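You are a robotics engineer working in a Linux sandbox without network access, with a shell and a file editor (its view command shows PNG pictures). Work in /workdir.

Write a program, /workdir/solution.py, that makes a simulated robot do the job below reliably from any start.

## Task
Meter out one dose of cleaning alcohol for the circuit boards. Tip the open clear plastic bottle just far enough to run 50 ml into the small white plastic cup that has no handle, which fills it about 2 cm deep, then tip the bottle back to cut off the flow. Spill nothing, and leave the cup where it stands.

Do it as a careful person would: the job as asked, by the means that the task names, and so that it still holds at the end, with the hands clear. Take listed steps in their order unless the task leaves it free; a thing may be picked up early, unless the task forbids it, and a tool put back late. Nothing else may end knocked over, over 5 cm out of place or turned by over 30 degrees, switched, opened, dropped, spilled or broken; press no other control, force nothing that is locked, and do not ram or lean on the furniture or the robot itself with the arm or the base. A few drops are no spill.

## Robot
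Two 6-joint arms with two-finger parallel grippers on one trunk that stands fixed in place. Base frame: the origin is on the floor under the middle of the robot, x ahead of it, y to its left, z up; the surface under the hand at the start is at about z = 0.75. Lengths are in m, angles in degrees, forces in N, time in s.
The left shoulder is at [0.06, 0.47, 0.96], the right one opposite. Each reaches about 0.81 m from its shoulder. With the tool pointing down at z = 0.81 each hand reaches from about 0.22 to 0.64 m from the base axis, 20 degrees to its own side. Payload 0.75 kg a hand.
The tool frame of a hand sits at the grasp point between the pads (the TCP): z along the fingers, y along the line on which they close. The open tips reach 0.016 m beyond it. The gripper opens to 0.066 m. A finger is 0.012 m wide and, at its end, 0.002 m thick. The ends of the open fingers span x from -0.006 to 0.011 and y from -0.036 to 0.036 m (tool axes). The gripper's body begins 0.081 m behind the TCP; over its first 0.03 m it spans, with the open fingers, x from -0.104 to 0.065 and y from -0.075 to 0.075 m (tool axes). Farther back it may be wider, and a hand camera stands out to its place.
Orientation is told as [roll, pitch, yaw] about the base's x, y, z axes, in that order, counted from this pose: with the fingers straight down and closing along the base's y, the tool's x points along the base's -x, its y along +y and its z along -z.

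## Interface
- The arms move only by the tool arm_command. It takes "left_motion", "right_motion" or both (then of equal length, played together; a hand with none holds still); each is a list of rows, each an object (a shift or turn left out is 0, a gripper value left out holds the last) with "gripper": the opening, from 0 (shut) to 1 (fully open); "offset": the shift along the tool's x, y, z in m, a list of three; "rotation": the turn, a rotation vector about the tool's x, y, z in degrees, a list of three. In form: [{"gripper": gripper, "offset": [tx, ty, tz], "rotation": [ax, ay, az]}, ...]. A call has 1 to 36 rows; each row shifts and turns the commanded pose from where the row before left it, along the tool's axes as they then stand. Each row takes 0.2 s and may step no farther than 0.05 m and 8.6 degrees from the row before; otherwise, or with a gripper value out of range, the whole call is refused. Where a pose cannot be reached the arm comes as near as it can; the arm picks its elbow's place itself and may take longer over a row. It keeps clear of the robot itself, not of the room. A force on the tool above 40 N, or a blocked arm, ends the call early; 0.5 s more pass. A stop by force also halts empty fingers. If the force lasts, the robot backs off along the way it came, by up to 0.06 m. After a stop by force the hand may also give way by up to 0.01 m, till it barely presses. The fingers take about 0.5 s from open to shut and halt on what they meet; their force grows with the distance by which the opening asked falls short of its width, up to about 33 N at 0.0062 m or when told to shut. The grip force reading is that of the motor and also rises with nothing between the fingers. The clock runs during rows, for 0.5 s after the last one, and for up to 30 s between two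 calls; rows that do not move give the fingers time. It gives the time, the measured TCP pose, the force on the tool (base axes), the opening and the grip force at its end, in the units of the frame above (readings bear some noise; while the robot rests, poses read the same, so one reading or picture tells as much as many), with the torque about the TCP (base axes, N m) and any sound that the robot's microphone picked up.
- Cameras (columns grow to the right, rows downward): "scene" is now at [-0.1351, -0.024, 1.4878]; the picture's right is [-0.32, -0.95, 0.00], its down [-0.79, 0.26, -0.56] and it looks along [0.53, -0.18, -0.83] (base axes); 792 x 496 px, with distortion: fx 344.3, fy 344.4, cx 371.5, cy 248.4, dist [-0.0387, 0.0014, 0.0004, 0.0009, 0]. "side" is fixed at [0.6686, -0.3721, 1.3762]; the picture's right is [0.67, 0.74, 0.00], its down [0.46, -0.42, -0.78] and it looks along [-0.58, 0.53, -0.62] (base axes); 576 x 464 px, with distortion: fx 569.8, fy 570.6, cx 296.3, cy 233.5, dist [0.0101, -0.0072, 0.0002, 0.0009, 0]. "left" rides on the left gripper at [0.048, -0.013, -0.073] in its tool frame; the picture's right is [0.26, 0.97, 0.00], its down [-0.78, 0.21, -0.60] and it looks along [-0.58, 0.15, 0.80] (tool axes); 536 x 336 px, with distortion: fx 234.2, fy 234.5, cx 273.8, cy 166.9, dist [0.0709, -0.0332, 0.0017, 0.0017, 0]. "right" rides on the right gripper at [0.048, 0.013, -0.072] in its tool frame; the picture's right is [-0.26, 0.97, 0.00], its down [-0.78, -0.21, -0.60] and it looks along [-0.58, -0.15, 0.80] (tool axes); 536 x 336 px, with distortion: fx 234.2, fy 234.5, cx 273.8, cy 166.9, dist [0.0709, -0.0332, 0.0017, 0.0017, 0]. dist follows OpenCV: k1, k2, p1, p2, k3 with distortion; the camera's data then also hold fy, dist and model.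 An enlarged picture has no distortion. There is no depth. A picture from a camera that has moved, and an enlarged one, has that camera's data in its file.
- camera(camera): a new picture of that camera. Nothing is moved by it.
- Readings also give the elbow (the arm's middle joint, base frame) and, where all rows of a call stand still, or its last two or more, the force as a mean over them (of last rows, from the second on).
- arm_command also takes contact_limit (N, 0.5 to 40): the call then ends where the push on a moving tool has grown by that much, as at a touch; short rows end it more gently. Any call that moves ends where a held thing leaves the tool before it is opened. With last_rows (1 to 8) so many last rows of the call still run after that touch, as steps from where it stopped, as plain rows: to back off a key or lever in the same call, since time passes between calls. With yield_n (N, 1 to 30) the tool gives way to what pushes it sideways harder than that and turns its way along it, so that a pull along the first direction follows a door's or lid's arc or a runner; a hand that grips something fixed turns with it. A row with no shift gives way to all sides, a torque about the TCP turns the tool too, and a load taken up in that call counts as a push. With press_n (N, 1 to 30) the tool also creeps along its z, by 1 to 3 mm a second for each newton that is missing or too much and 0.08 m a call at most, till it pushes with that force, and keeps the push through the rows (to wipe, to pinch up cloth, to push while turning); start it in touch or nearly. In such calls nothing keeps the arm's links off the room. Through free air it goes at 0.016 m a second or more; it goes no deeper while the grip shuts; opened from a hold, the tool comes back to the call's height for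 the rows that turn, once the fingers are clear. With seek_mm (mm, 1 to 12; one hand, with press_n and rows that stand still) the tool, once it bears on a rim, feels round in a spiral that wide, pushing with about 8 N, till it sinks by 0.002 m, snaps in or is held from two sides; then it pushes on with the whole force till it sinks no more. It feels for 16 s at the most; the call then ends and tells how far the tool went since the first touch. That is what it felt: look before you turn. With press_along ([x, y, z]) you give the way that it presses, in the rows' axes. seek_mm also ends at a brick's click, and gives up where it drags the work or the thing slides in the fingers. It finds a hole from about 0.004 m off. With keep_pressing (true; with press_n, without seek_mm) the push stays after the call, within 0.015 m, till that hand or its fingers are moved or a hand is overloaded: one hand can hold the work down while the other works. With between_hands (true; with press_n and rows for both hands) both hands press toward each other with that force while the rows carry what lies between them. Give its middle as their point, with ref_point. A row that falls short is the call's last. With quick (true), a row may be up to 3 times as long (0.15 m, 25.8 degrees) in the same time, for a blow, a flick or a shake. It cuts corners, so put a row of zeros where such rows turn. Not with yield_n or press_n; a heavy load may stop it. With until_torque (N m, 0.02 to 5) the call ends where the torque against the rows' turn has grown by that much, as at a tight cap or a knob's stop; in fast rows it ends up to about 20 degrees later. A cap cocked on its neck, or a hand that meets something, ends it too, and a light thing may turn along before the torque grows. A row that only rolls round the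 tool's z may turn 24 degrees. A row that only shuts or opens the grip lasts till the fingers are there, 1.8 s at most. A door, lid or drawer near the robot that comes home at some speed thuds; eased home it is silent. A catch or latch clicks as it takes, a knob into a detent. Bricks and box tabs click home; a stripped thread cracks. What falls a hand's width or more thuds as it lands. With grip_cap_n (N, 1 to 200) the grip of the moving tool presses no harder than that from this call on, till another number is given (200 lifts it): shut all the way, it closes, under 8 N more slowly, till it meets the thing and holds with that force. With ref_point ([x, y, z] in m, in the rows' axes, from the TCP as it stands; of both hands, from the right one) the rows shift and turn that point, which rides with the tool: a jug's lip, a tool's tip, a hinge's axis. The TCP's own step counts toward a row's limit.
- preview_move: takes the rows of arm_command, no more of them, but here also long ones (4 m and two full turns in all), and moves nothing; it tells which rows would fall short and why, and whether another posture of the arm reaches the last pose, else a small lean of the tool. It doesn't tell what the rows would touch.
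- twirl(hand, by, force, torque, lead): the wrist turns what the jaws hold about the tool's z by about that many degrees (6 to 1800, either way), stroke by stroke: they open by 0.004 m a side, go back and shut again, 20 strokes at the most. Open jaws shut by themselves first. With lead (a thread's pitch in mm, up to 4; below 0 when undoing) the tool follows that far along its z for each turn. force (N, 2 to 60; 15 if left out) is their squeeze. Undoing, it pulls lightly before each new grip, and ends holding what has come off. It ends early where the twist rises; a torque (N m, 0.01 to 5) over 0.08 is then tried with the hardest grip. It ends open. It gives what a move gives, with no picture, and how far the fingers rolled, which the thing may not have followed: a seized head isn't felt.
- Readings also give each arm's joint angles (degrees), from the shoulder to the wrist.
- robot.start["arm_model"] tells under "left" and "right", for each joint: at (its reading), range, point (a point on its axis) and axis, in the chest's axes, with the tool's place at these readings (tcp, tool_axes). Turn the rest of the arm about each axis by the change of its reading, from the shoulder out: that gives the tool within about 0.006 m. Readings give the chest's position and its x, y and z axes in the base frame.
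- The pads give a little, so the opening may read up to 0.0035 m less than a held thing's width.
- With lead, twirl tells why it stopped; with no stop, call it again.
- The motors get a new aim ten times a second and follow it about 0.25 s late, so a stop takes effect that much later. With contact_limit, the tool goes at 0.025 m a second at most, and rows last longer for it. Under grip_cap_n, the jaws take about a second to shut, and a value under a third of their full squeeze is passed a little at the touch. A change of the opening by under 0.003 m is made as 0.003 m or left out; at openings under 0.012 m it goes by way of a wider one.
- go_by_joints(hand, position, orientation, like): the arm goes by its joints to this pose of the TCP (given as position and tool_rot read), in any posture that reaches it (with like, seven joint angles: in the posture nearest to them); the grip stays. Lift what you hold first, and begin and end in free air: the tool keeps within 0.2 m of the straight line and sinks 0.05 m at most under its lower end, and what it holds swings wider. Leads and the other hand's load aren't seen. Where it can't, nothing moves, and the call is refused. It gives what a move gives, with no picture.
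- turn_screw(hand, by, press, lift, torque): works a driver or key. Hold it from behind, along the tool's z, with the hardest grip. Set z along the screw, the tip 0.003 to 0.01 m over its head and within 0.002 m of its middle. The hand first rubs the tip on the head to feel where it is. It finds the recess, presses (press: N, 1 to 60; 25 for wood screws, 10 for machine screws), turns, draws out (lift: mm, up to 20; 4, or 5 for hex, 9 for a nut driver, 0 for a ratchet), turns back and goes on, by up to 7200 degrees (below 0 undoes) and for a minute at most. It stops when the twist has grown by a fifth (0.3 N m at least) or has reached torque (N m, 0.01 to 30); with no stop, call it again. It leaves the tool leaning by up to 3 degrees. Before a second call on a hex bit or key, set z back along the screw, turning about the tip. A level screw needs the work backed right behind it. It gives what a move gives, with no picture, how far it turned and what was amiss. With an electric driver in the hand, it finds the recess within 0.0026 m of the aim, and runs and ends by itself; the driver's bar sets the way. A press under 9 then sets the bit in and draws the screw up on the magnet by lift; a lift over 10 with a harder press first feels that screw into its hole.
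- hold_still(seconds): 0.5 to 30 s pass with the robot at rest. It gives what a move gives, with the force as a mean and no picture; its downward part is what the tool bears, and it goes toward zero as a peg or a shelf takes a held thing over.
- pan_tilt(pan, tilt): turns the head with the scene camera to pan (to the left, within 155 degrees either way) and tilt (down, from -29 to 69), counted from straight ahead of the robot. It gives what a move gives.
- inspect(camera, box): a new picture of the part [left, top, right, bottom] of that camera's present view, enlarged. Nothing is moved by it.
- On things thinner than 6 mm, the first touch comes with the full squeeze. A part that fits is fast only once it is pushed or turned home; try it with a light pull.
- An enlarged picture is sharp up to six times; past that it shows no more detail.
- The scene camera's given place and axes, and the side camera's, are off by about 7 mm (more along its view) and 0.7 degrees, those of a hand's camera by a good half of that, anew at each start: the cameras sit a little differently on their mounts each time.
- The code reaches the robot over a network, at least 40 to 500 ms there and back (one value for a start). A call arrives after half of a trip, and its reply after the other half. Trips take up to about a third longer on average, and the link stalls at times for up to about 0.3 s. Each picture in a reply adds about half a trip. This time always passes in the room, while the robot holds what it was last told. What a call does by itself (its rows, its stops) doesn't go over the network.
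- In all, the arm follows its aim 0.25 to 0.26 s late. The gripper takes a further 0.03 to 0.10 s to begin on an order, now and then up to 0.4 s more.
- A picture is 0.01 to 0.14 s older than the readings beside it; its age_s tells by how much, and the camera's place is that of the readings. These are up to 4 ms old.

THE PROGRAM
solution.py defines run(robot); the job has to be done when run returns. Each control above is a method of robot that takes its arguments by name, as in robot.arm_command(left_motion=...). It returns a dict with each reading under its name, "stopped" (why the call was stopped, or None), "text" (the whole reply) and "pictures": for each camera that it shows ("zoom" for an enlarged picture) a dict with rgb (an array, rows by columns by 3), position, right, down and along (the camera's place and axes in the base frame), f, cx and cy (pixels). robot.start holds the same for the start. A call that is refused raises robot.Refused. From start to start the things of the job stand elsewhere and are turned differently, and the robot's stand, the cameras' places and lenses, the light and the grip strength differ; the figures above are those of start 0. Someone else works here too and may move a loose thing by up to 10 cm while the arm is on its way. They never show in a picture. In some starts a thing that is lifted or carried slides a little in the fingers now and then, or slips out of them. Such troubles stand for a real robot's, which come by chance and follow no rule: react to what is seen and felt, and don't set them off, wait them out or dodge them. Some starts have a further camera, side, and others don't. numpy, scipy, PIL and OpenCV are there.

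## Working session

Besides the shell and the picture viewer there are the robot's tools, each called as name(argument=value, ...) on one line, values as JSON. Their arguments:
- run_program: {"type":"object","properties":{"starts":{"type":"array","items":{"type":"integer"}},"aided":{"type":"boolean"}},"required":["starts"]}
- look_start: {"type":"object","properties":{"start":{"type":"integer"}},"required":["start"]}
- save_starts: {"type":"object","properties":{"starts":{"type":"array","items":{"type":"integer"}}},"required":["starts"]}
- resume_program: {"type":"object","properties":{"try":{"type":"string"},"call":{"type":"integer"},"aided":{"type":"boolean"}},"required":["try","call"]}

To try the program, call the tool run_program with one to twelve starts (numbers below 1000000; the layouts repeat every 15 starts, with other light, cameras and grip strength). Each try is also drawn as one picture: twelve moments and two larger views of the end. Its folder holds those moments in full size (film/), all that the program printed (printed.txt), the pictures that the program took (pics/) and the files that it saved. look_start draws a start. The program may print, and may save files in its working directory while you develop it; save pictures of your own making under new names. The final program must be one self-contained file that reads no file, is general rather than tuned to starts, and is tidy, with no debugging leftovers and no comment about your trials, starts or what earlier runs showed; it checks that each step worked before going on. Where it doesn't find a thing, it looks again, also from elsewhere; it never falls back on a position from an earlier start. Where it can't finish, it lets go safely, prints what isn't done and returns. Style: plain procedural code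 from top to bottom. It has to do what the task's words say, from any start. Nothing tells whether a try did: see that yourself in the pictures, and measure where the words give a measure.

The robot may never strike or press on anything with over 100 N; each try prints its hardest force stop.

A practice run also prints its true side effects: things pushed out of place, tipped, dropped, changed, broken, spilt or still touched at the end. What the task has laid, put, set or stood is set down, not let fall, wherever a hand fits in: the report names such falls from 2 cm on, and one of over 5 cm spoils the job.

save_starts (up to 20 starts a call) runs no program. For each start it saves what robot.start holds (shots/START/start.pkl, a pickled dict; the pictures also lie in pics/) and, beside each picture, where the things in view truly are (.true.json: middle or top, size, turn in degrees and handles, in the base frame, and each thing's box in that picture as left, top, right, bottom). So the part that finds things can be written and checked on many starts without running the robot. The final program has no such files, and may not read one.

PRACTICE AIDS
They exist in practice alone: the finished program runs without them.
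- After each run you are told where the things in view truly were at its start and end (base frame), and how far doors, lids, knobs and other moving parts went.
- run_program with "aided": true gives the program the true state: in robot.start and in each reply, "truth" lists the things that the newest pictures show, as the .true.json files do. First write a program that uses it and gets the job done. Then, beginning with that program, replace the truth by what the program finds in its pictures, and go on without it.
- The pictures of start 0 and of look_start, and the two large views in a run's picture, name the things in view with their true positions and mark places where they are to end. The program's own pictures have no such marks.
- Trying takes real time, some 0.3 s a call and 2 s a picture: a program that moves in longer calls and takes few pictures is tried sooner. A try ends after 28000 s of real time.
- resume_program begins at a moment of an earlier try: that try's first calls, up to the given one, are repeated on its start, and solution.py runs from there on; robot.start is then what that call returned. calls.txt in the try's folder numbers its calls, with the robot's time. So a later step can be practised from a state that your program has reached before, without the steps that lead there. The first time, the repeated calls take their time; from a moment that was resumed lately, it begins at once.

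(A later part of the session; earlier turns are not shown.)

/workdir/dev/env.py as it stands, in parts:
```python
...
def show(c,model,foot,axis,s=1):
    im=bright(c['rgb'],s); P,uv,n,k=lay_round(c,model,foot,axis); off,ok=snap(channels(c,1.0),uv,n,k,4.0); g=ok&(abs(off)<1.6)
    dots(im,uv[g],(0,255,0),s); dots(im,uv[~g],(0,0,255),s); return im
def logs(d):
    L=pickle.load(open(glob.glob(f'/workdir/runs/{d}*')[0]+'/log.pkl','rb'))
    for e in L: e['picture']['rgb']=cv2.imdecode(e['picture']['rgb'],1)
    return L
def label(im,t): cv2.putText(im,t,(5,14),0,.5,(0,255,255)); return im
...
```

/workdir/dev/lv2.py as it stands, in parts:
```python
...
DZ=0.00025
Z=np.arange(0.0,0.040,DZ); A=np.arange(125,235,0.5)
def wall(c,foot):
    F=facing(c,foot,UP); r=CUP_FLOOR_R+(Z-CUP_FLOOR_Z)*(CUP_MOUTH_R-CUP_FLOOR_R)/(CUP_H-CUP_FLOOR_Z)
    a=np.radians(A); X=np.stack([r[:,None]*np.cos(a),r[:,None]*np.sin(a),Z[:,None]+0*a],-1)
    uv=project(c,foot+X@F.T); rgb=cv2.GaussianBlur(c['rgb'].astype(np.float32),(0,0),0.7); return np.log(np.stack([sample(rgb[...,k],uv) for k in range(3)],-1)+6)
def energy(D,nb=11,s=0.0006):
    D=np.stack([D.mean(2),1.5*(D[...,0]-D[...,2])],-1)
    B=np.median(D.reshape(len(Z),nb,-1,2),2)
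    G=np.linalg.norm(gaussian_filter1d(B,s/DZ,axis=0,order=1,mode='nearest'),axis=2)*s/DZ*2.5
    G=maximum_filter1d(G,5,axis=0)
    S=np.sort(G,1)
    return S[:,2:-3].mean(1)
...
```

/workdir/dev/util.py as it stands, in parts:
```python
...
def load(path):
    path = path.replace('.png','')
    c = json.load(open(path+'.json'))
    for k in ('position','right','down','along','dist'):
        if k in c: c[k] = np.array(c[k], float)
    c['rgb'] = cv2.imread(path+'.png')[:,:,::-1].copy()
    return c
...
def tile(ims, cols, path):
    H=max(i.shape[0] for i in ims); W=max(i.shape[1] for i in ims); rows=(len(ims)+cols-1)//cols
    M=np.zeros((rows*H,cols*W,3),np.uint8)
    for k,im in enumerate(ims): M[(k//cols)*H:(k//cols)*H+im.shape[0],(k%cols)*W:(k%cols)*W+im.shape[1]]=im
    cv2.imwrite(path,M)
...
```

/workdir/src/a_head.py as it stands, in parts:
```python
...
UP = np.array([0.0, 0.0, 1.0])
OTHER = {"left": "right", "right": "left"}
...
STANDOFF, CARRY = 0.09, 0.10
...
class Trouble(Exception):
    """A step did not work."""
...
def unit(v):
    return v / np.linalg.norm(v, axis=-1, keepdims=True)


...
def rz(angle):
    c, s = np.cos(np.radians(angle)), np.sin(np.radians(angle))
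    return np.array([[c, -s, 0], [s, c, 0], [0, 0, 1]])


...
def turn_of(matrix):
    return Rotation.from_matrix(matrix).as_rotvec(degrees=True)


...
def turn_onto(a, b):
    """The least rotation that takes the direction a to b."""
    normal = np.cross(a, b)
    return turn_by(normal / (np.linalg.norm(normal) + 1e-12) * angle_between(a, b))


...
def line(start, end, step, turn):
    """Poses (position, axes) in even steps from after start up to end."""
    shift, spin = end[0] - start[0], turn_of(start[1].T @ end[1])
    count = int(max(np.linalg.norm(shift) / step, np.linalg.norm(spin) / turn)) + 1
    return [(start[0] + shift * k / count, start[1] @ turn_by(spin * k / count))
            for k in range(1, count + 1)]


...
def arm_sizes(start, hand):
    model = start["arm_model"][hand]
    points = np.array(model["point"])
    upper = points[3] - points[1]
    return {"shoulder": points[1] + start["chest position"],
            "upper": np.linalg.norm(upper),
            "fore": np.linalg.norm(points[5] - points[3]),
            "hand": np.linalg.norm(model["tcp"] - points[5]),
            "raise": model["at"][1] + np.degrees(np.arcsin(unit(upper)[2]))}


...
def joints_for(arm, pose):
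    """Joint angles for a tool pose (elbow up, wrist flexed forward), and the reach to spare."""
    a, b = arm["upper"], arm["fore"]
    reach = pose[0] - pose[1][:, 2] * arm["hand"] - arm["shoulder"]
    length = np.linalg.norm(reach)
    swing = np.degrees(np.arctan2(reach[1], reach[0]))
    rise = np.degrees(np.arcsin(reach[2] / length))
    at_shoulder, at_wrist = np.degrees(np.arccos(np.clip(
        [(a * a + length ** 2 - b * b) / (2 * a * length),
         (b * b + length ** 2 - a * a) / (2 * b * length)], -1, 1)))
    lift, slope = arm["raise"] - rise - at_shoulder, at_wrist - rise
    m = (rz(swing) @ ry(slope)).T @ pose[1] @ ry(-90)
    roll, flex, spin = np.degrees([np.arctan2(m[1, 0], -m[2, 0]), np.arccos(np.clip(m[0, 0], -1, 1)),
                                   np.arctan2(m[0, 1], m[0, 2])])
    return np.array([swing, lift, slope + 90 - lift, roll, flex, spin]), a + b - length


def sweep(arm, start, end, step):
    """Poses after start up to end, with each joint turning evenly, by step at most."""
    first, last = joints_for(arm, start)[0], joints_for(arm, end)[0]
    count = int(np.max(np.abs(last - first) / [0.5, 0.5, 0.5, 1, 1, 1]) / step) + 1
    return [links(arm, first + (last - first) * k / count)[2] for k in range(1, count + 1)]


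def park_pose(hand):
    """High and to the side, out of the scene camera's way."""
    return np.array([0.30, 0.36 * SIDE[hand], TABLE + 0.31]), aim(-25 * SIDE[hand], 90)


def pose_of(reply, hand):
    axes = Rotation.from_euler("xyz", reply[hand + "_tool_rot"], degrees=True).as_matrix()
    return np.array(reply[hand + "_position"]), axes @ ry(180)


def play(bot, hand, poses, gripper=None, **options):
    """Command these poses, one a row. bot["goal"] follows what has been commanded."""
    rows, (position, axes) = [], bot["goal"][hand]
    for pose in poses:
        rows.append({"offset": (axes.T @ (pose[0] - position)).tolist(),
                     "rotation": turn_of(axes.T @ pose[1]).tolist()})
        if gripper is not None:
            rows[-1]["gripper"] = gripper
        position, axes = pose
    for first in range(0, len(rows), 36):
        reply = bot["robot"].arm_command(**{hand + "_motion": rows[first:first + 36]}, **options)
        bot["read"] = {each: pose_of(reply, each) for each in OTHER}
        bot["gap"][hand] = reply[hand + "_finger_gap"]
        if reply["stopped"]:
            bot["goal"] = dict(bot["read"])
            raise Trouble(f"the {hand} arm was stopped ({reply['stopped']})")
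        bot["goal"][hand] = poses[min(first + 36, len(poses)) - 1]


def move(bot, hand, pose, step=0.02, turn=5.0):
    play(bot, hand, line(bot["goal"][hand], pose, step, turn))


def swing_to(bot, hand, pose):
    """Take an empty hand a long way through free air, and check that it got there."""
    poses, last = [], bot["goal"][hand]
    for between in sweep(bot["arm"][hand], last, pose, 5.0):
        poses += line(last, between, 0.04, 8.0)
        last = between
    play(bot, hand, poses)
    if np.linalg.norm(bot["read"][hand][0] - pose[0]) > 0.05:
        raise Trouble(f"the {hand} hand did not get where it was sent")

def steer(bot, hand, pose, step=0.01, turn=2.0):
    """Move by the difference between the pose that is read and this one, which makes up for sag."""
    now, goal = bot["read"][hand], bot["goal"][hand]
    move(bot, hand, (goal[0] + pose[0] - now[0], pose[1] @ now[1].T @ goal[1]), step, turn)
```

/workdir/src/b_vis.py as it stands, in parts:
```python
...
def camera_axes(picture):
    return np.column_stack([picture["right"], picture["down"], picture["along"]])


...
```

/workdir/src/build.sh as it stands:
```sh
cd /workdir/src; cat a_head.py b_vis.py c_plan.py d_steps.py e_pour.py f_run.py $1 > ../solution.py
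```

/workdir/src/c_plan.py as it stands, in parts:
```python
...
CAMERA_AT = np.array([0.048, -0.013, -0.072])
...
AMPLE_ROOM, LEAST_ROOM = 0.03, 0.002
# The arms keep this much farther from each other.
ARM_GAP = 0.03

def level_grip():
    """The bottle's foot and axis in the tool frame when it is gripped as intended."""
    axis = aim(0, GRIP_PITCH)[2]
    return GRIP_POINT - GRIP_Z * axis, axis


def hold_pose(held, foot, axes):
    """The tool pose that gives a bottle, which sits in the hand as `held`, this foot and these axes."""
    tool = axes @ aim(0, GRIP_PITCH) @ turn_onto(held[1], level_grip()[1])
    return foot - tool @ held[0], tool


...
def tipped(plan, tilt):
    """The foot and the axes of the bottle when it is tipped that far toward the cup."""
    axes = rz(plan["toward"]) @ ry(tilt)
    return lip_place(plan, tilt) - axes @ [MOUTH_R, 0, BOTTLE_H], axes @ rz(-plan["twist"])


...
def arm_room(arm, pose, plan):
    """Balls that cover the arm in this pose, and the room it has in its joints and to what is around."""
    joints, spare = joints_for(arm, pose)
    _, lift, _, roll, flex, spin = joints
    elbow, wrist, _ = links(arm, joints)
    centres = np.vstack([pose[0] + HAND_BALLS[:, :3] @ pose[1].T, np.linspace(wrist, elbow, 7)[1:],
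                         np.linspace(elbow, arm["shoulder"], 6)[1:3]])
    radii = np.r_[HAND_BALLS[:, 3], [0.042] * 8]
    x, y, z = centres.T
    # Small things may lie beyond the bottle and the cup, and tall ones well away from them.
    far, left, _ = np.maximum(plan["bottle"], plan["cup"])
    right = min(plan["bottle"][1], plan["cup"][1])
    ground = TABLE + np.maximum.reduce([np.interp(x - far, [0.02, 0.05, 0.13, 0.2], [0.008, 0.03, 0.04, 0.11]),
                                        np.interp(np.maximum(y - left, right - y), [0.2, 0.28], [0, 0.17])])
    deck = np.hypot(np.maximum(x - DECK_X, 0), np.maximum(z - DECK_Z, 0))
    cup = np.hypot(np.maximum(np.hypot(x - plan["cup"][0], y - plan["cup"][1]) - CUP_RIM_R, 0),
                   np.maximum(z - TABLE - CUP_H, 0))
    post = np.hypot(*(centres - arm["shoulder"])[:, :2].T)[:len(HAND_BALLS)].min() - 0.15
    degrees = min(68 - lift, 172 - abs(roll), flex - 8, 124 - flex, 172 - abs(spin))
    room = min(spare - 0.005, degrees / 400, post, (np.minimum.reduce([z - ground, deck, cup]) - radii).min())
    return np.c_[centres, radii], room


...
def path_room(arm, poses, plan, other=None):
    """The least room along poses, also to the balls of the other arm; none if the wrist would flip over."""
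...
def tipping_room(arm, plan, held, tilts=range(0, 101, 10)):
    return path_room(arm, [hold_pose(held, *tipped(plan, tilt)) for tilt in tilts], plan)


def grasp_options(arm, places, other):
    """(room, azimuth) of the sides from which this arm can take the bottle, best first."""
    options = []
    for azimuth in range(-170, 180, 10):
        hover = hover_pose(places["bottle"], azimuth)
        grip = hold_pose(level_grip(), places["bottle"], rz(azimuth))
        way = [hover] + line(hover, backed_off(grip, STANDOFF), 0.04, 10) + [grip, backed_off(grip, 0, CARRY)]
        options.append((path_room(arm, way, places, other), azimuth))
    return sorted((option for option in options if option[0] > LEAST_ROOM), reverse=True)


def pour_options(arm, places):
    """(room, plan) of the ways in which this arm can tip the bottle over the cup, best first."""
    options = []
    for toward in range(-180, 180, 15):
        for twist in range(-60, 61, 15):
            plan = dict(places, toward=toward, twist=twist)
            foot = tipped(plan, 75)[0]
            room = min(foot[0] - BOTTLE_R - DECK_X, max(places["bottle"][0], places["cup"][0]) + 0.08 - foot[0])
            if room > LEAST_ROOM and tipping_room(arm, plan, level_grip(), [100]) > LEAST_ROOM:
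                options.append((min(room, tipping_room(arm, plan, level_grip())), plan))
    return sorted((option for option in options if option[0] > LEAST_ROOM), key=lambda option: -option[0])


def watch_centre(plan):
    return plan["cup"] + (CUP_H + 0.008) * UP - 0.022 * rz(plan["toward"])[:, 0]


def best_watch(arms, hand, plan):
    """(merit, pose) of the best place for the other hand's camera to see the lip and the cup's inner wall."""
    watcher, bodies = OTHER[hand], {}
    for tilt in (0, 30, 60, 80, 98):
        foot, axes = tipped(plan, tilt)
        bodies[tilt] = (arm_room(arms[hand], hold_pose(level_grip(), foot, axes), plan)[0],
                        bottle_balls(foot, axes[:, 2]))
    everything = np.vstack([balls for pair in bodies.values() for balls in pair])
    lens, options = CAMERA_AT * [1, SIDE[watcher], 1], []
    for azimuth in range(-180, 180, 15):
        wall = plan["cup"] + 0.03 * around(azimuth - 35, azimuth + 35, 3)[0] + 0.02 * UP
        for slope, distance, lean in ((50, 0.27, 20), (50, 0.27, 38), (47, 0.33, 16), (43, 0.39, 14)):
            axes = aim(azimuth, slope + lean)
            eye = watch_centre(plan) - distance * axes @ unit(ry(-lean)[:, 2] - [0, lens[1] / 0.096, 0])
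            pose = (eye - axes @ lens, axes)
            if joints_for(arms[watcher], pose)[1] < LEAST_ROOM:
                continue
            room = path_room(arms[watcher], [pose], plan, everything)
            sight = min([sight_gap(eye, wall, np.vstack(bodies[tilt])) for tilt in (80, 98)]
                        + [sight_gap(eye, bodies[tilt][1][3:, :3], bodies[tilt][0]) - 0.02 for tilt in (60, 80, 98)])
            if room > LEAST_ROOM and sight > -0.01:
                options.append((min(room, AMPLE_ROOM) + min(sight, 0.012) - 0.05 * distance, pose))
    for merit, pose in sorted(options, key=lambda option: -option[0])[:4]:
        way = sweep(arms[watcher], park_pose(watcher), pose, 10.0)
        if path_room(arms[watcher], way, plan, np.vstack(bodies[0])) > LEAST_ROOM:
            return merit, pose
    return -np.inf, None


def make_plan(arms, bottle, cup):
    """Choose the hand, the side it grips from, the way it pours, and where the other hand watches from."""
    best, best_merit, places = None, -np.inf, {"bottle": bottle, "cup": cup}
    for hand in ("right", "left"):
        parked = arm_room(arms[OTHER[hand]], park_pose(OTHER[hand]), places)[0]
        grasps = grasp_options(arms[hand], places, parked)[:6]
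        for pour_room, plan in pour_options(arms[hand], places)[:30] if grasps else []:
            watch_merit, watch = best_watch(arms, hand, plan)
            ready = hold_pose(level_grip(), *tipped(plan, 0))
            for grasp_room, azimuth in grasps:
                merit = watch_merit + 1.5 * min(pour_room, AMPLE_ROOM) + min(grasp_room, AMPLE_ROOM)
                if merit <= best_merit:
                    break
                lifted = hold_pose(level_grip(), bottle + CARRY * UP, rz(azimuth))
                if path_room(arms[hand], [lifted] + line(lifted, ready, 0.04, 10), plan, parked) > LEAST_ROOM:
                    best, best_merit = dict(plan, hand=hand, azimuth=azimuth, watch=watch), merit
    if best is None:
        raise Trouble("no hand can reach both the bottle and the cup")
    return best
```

```bash
cd /workdir/dev; cat > h3.py <<'E'
exec(open("env.py").read())
st=pickle.load(open('../shots/3/start.pkl','rb')); c0=st['pictures']['left']; p,R=pose_of(st,'left')
tool=dict(zip(('right','down','along'),(R.T@camera_axes(c0)).T),position=(c0['position']-p)@R+np.array([-7.4,1.,1.8])/1000)
ims=[]
axis=level_grip()[1]; foot=np.array([-.0008,.001,.0017])-0.0576*axis
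for k in ('030','032','035','036','040','129'):
    c=dict(load(f'../runs/011_start3/pics/{k}_left.png'),**tool)
    f2,a,s=fit(c,bottle_edges,foot,axis,(0.003,0.002,0.001),0.01,5.0)
    print(k,'grip z %.1f'%(-f2@a*1000),(f2-a*(f2@a))*1000,turn_of(turn_onto(axis,a)),round(s,2)); ims.append(label(show(c,bottle_edges,foot,axis),k))
tile(ims,3,'/tmp/m.png')
E
python3 h3.py
```

```text
030 grip z 57.6 [-0.828  1.108  1.776] [-0.042  0.061  0.09 ] 0.82
032 grip z 57.6 [-0.802  1.033  1.667] [-0.073 -0.591  0.156] 0.79
035 grip z 57.6 [-0.797  1.026  1.661] [ 0.026 -0.684 -0.056] 0.7
036 grip z 57.6 [-0.795  1.048  1.653] [ 0.    -0.667 -0.001] 0.68
040 grip z 57.7 [-0.774  1.05   1.622] [-0.04  -0.467  0.086] 0.75
129 grip z 58.5 [-0.795  0.94   1.622] [-0.283 -0.759  0.606] 0.75
```

View /tmp/m.png

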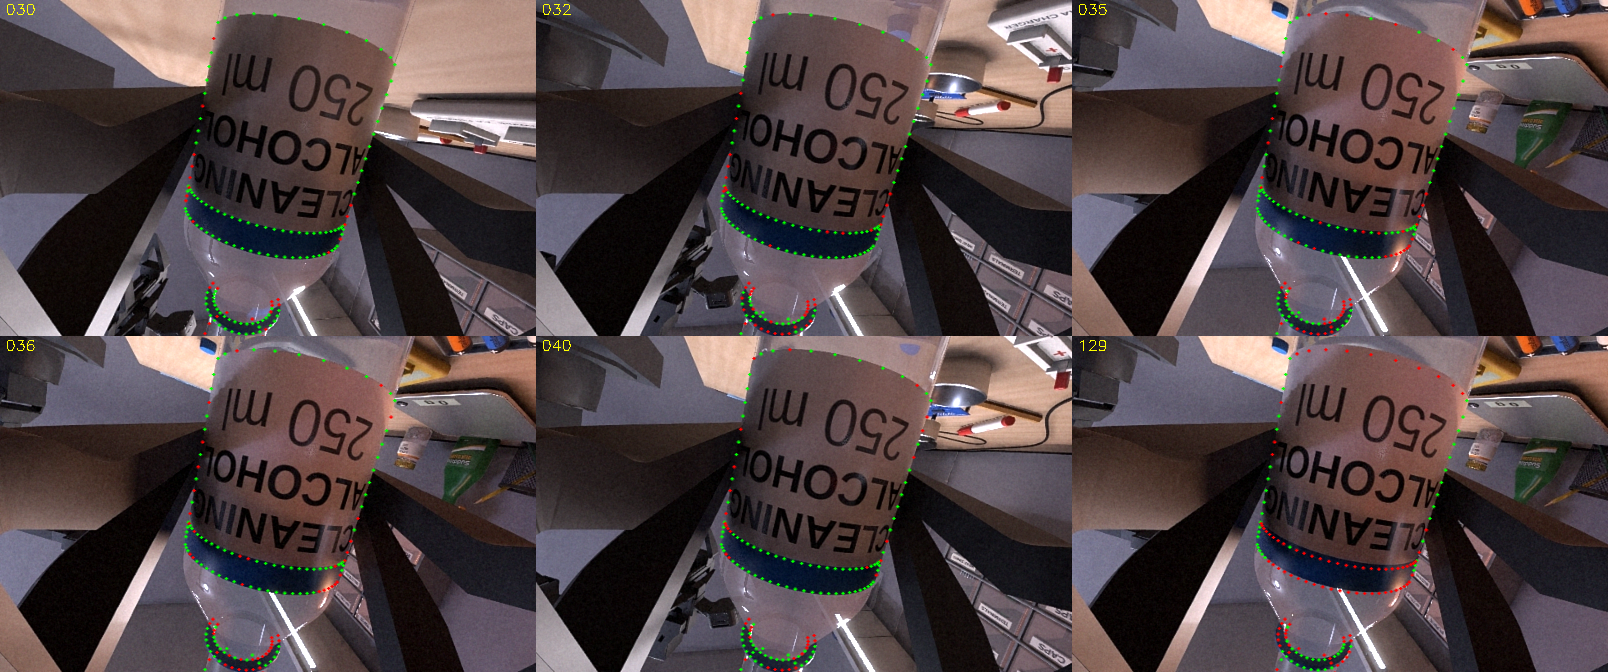

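```bash
cd /workdir/src; python3 - <<'E'
import re
def sub(f,a,b,c=1):
    s=open(f).read(); assert a in s,(f,a); open(f,'w').write(s.replace(a,b,c))
# ---- head
sub('a_head.py','''            "raise": model["at"][1] + np.degrees(np.arcsin(unit(upper)[2]))}''',
'''            "raise": model["at"][1] + np.degrees(np.arcsin(unit(upper)[2])),
            "most lift": model["range"][1][1]}''')
sub('a_head.py','''    return np.array([swing, lift, slope + 90 - lift, roll, flex, spin]), a + b - length''',
'''    # The upper arm can be lowered only so far, which shortens the reach to low places.
    kink = np.radians(max(arm["raise"] - arm["most lift"] - rise, 0))
    spare = b - np.hypot(length - a * np.cos(kink), a * np.sin(kink))
    return np.array([swing, lift, slope + 90 - lift, roll, flex, spin]), spare''')
s=open('a_head.py').read()
i=s.index('def play('); j=s.index('def steer(')
s=s[:i]+'''def play(bot, hand, poses, gripper=None, **options):
    """Command these poses, one a row unless that is too long a step. bot["goal"] follows the commands."""
    way = [bot["goal"][hand]]
    for pose in poses:
        way += line(way[-1], pose, 0.04, 8.0)
    rows = [{"offset": ((after[0] - position) @ axes).tolist(), "rotation": turn_of(axes.T @ after[1]).tolist()}
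            for (position, axes), after in zip(way, way[1:])]
    if gripper is not None:
        rows[0]["gripper"] = gripper
    for first in range(0, len(rows), 36):
        reply = bot["robot"].arm_command(**{hand + "_motion": rows[first:first + 36]}, **options)
        bot["read"] = {each: pose_of(reply, each) for each in OTHER}
        bot["gap"][hand] = reply[hand + "_finger_gap"]
        if reply["stopped"]:
            bot["goal"] = dict(bot["read"])
            raise Trouble(f"the {hand} arm was stopped ({reply['stopped']})")
        bot["goal"][hand] = way[min(first + 36, len(rows))]


def move(bot, hand, pose, step=0.02, turn=5.0):
    play(bot, hand, line(bot["goal"][hand], pose, step, turn))


def swing_to(bot, hand, pose):
    """Take an empty hand a long way through free air, and check that it got there."""
    play(bot, hand, sweep(bot["arm"][hand], bot["goal"][hand], pose, 5.0))
    if np.linalg.norm(bot["read"][hand][0] - pose[0]) > 0.05:
        raise Trouble(f"the {hand} hand did not get where it was sent")


'''+s[j:]
open('a_head.py','w').write(s)
# ---- planner
sub('c_plan.py','''    _, lift, _, roll, flex, spin = joints
''','''    roll, flex, spin = joints[3:]
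''')
sub('c_plan.py','''    degrees = min(68 - lift, 172 - abs(roll), flex - 8, 124 - flex, 172 - abs(spin))
    room = min(spare - 0.005, degrees / 400, post, (np.minimum.reduce([z - ground, deck, cup]) - radii).min())''',
'''    degrees = min(172 - abs(roll), flex - 8, 124 - flex, 172 - abs(spin))
    room = min(spare - plan["spare"], degrees / 400, post, (np.minimum.reduce([z - ground, deck, cup]) - radii).min())''')
E
cat > ../dev/p3.py <<'E'
exec(open('p1.py').read().split("def describe")[0])
def describe(B,C,sp=0.015):
    t=time.time(); places=dict(bottle=B,cup=C,spare=sp)
    p=make_plan(arms,places)
    if p is None:
        return 'NONE '+str([(h,len(grasp_options(arms,h,places)),len(pour_options(arms[h],places))) for h in OTHER])
    t=time.time()-t; h=p['hand']
    g=[r for r,a in grasp_options(arms,h,places) if a==p['azimuth']][0]
    pr=tipping_room(arms[h],dict(p,spare=0),level_grip()); sp=min(joints_for(arms[h],hold_pose(level_grip(),*tipped(p,t)))[1] for t in range(0,101,10))
    m,w=best_watch(arms,h,p); eye=w[0]+w[1]@CAMERA_AT; d=watch_centre(p)-eye
    return '%5s az %4d tow %4d tw %3d | watch az %4d d %.2f | room g %.3f p %.3f spare %.3f merit %.3f %.1fs'%(h,p['azimuth'],p['toward'],p['twist'],np.degrees(np.arctan2(d[1],d[0])),np.linalg.norm(d),g,pr,sp,m+.05*np.linalg.norm(d),t)
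if __name__=='__main__':
    for i,l in enumerate(L): print(i,l,describe(np.r_[l[:2],.75],np.r_[l[2:],.75]),flush=True)
E
python3 - <<'E'
def sub(f,a,b,c=1):
    s=open(f).read(); assert a in s,(f,a); open(f,'w').write(s.replace(a,b,c))
f='/workdir/src/c_plan.py'
sub(f,'''# The arms keep this much farther from each other.
ARM_GAP = 0.03''','''# The arms keep this much farther from each other, and the pouring arm keeps this much of its reach in hand.
ARM_GAP, POUR_SPARE = 0.03, 0.03''')
sub(f,'''def grasp_options(arm, places, other):
    """(room, azimuth) of the sides from which this arm can take the bottle, best first."""
    options = []
''','''def parked_balls(arms, hand, places):
    return arm_room(arms[hand], park_pose(hand), places)[0]


def grasp_options(arms, hand, places):
    """(room, azimuth) of the sides from which this hand can take the bottle, best first."""
    options, parked = [], parked_balls(arms, OTHER[hand], places)
''')
sub(f,'''path_room(arm, way, places, other), azimuth))''','''path_room(arms[hand], way, places, parked), azimuth))''')
sub(f,'''            plan = dict(places, toward=toward, twist=twist)
''','''            plan = dict(places, toward=toward, twist=twist, spare=max(places["spare"], POUR_SPARE))
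''')
sub(f,'''    watcher, bodies = OTHER[hand], {}
''','''    watcher, bodies, plan = OTHER[hand], {}, dict(plan, spare=0.0)
''')
s=open(f).read(); i=s.index('def make_plan(')
s=s[:i]+'''def make_plan(arms, places):
    """Choose the hand, the side it grips from, the way it pours, and where the other hand watches from."""
    best, best_merit = None, -np.inf
    for hand in ("right", "left"):
        grasps, parked = grasp_options(arms, hand, places)[:6], parked_balls(arms, OTHER[hand], places)
        for pour_room, plan in pour_options(arms[hand], places)[:30] if grasps else []:
            watch_merit, watch = best_watch(arms, hand, plan)
            ready = hold_pose(level_grip(), *tipped(plan, 0))
            for grasp_room, azimuth in grasps:
                merit = watch_merit + 1.5 * min(pour_room, AMPLE_ROOM) + min(grasp_room, AMPLE_ROOM)
                if merit <= best_merit:
                    break
                lifted = hold_pose(level_grip(), places["bottle"] + CARRY * UP, rz(azimuth))
                if path_room(arms[hand], [lifted] + line(lifted, ready, 0.04, 10), places, parked) > LEAST_ROOM:
                    best, best_merit = dict(plan, hand=hand, azimuth=azimuth, watch=watch), merit
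    return best

'''
open(f,'w').write(s)
E
cd ../dev; python3 p3.py
```

```text
0 (0.4, -0.102, 0.35, 0.078)  left az -100 tow  -45 tw  30 | watch az   71 d 0.27 | room g 0.020 p 0.035 spare 0.097 merit 0.040 1.9s
1 (0.298, -0.096, 0.377, 0.072)  left az  -90 tow  -45 tw  30 | watch az   71 d 0.27 | room g 0.026 p 0.035 spare 0.073 merit 0.040 2.1s
2 (0.447, -0.116, 0.285, 0.119)  left az  -80 tow  -90 tw  30 | watch az   25 d 0.33 | room g 0.022 p 0.035 spare 0.113 merit 0.040 2.0s
3 (0.361, -0.04, 0.449, 0.135)  left az  -80 tow  -30 tw  30 | watch az   85 d 0.33 | room g 0.026 p 0.035 spare 0.075 merit 0.040 1.3s
4 (0.365, 0.036, 0.437, 0.157)  left az  -70 tow  -45 tw  30 | watch az   70 d 0.33 | room g 0.015 p 0.035 spare 0.074 merit 0.040 1.3s
5 (0.473, -0.258, 0.312, -0.051) right az   60 tow   75 tw -30 | watch az  -33 d 0.27 | room g 0.026 p 0.031 spare 0.060 merit 0.040 1.7s
6 (0.241, -0.202, 0.283, 0.118)  left az -110 tow  -75 tw  30 | watch az   40 d 0.33 | room g 0.007 p 0.035 spare 0.130 merit 0.040 1.1s
7 (0.487, -0.14, 0.46, 0.114) right az   10 tow  -30 tw -60 | watch az -123 d 0.27 | room g 0.026 p 0.016 spare 0.038 merit 0.041 0.3s
8 (0.312, -0.113, 0.299, 0.157)  left az  -90 tow  -75 tw  30 | watch az   40 d 0.33 | room g 0.023 p 0.035 spare 0.146 merit 0.040 1.4s
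9 (0.391, -0.042, 0.278, 0.11) right az   70 tow  150 tw  30 | watch az -108 d 0.27 | room g 0.023 p 0.035 spare 0.060 merit 0.038 2.1s
10 (0.47, -0.149, 0.487, 0.184) NONE [('left', 0, 56), ('right', 14, 0)]
11 (0.451, -0.111, 0.408, 0.027) right az   20 tow  -15 tw -30 | watch az -123 d 0.27 | room g 0.026 p 0.035 spare 0.071 merit 0.040 2.0s
12 (0.438, -0.015, 0.446, 0.172)  left az  -70 tow  -45 tw  30 | watch az   70 d 0.33 | room g 0.026 p 0.035 spare 0.073 merit 0.040 1.4s
13 (0.477, -0.215, 0.307, 0.006) right az   60 tow  135 tw  30 | watch az -123 d 0.27 | room g 0.026 p 0.035 spare 0.143 merit 0.038 1.5s
14 (0.293, -0.142, 0.459, 0.107)  left az  -90 tow  -15 tw  45 | watch az   86 d 0.27 | room g 0.026 p 0.027 spare 0.088 merit 0.040 1.4s
```

```bash
cd /workdir/dev; cat > lv3.py <<'E'
exec(open("lv2.py").read().split("if __name__")[0])
import itertools
DATA=[]
for r in ('011_start0','011_start3','011_start6','010_start5'):
    L=logs(r); W=[wall(e['picture'],e['plan']['cup']) for e in L]; ref=np.mean(W[7:10],0)
    for k in list(range(10,15))+list(range(20,30)):
        D=W[k]-ref; E=energy(D); E=gaussian_filter1d(E,2)
        z=Z[36+np.argmax(E[36:])] if k>=20 else 0.006
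        DATA.append((r,k,D,z))
def en(D,nb,s,wb,mx,lo,hi,med):
    D=np.stack([D.mean(2),wb*(D[...,0]-D[...,2])],-1); n=D.shape[1]//nb*nb
    B=(np.median if med else np.mean)(D[:,:n].reshape(len(Z),nb,-1,2),2)
    G=np.linalg.norm(gaussian_filter1d(B,s/DZ,axis=0,order=1,mode='nearest'),axis=2)*s/DZ*2.5
    if mx>1: G=maximum_filter1d(G,mx,axis=0)
    S=np.sort(G,1); return gaussian_filter1d(S[:,int(lo*nb):nb-int(hi*nb)].mean(1),2)
res=[]
for P in itertools.product((5,7,10),(.0006,.0009,.0012),(0,1,1.5),(1,5),(0,.2),(.2,.3),(0,1)):
    pk=[];fl=[]
    for r,k,D,z in DATA:
        E=en(D,*P); f=np.percentile(E,25)
        fl.append((E[(Z>z+0.005)&(Z<0.036)].max()-f))
        if k>=20: pk.append(E[abs(Z-z)<0.0015].max()-f)
    res.append((min(pk)/max(fl),min(pk),max(fl),np.percentile(pk,10)/np.percentile(fl,90),P))
res.sort(reverse=True)
for x in res[:14]: print(np.round(x[:4],3),x[4])
E
time python3 lv3.py
```

```text
[3.586 0.036 0.01  5.139] (10, 0.0006, 1.5, 5, 0, 0.2, 1)
[3.573 0.032 0.009 5.783] (10, 0.0006, 1, 5, 0, 0.2, 1)
[3.548 0.032 0.009 5.151] (10, 0.0006, 1, 5, 0, 0.3, 1)
[3.497 0.036 0.01  4.973] (10, 0.0006, 1.5, 5, 0, 0.3, 1)
[3.32  0.035 0.01  4.978] (10, 0.0006, 1, 5, 0.2, 0.3, 1)
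[3.178 0.039 0.012 5.469] (10, 0.0009, 1.5, 5, 0, 0.3, 1)
[3.146 0.042 0.013 6.153] (10, 0.0009, 1.5, 5, 0, 0.2, 1)
[3.015 0.03  0.01  5.389] (7, 0.0006, 1.5, 5, 0, 0.3, 1)
[2.933 0.034 0.012 5.243] (10, 0.0006, 1, 5, 0.2, 0.2, 1)
[2.862 0.039 0.013 4.809] (10, 0.0006, 1.5, 5, 0.2, 0.2, 1)
[2.847 0.03  0.011 5.19 ] (10, 0.0009, 1, 5, 0, 0.3, 1)
[2.832 0.038 0.013 5.052] (10, 0.0006, 1.5, 5, 0.2, 0.3, 1)
[2.754 0.034 0.012 5.632] (5, 0.0006, 1.5, 5, 0, 0.3, 1)
[2.754 0.034 0.012 5.632] (5, 0.0006, 1.5, 5, 0, 0.2, 1)
real	0m55.523s
user	0m54.956s
sys	0m0.258s
```

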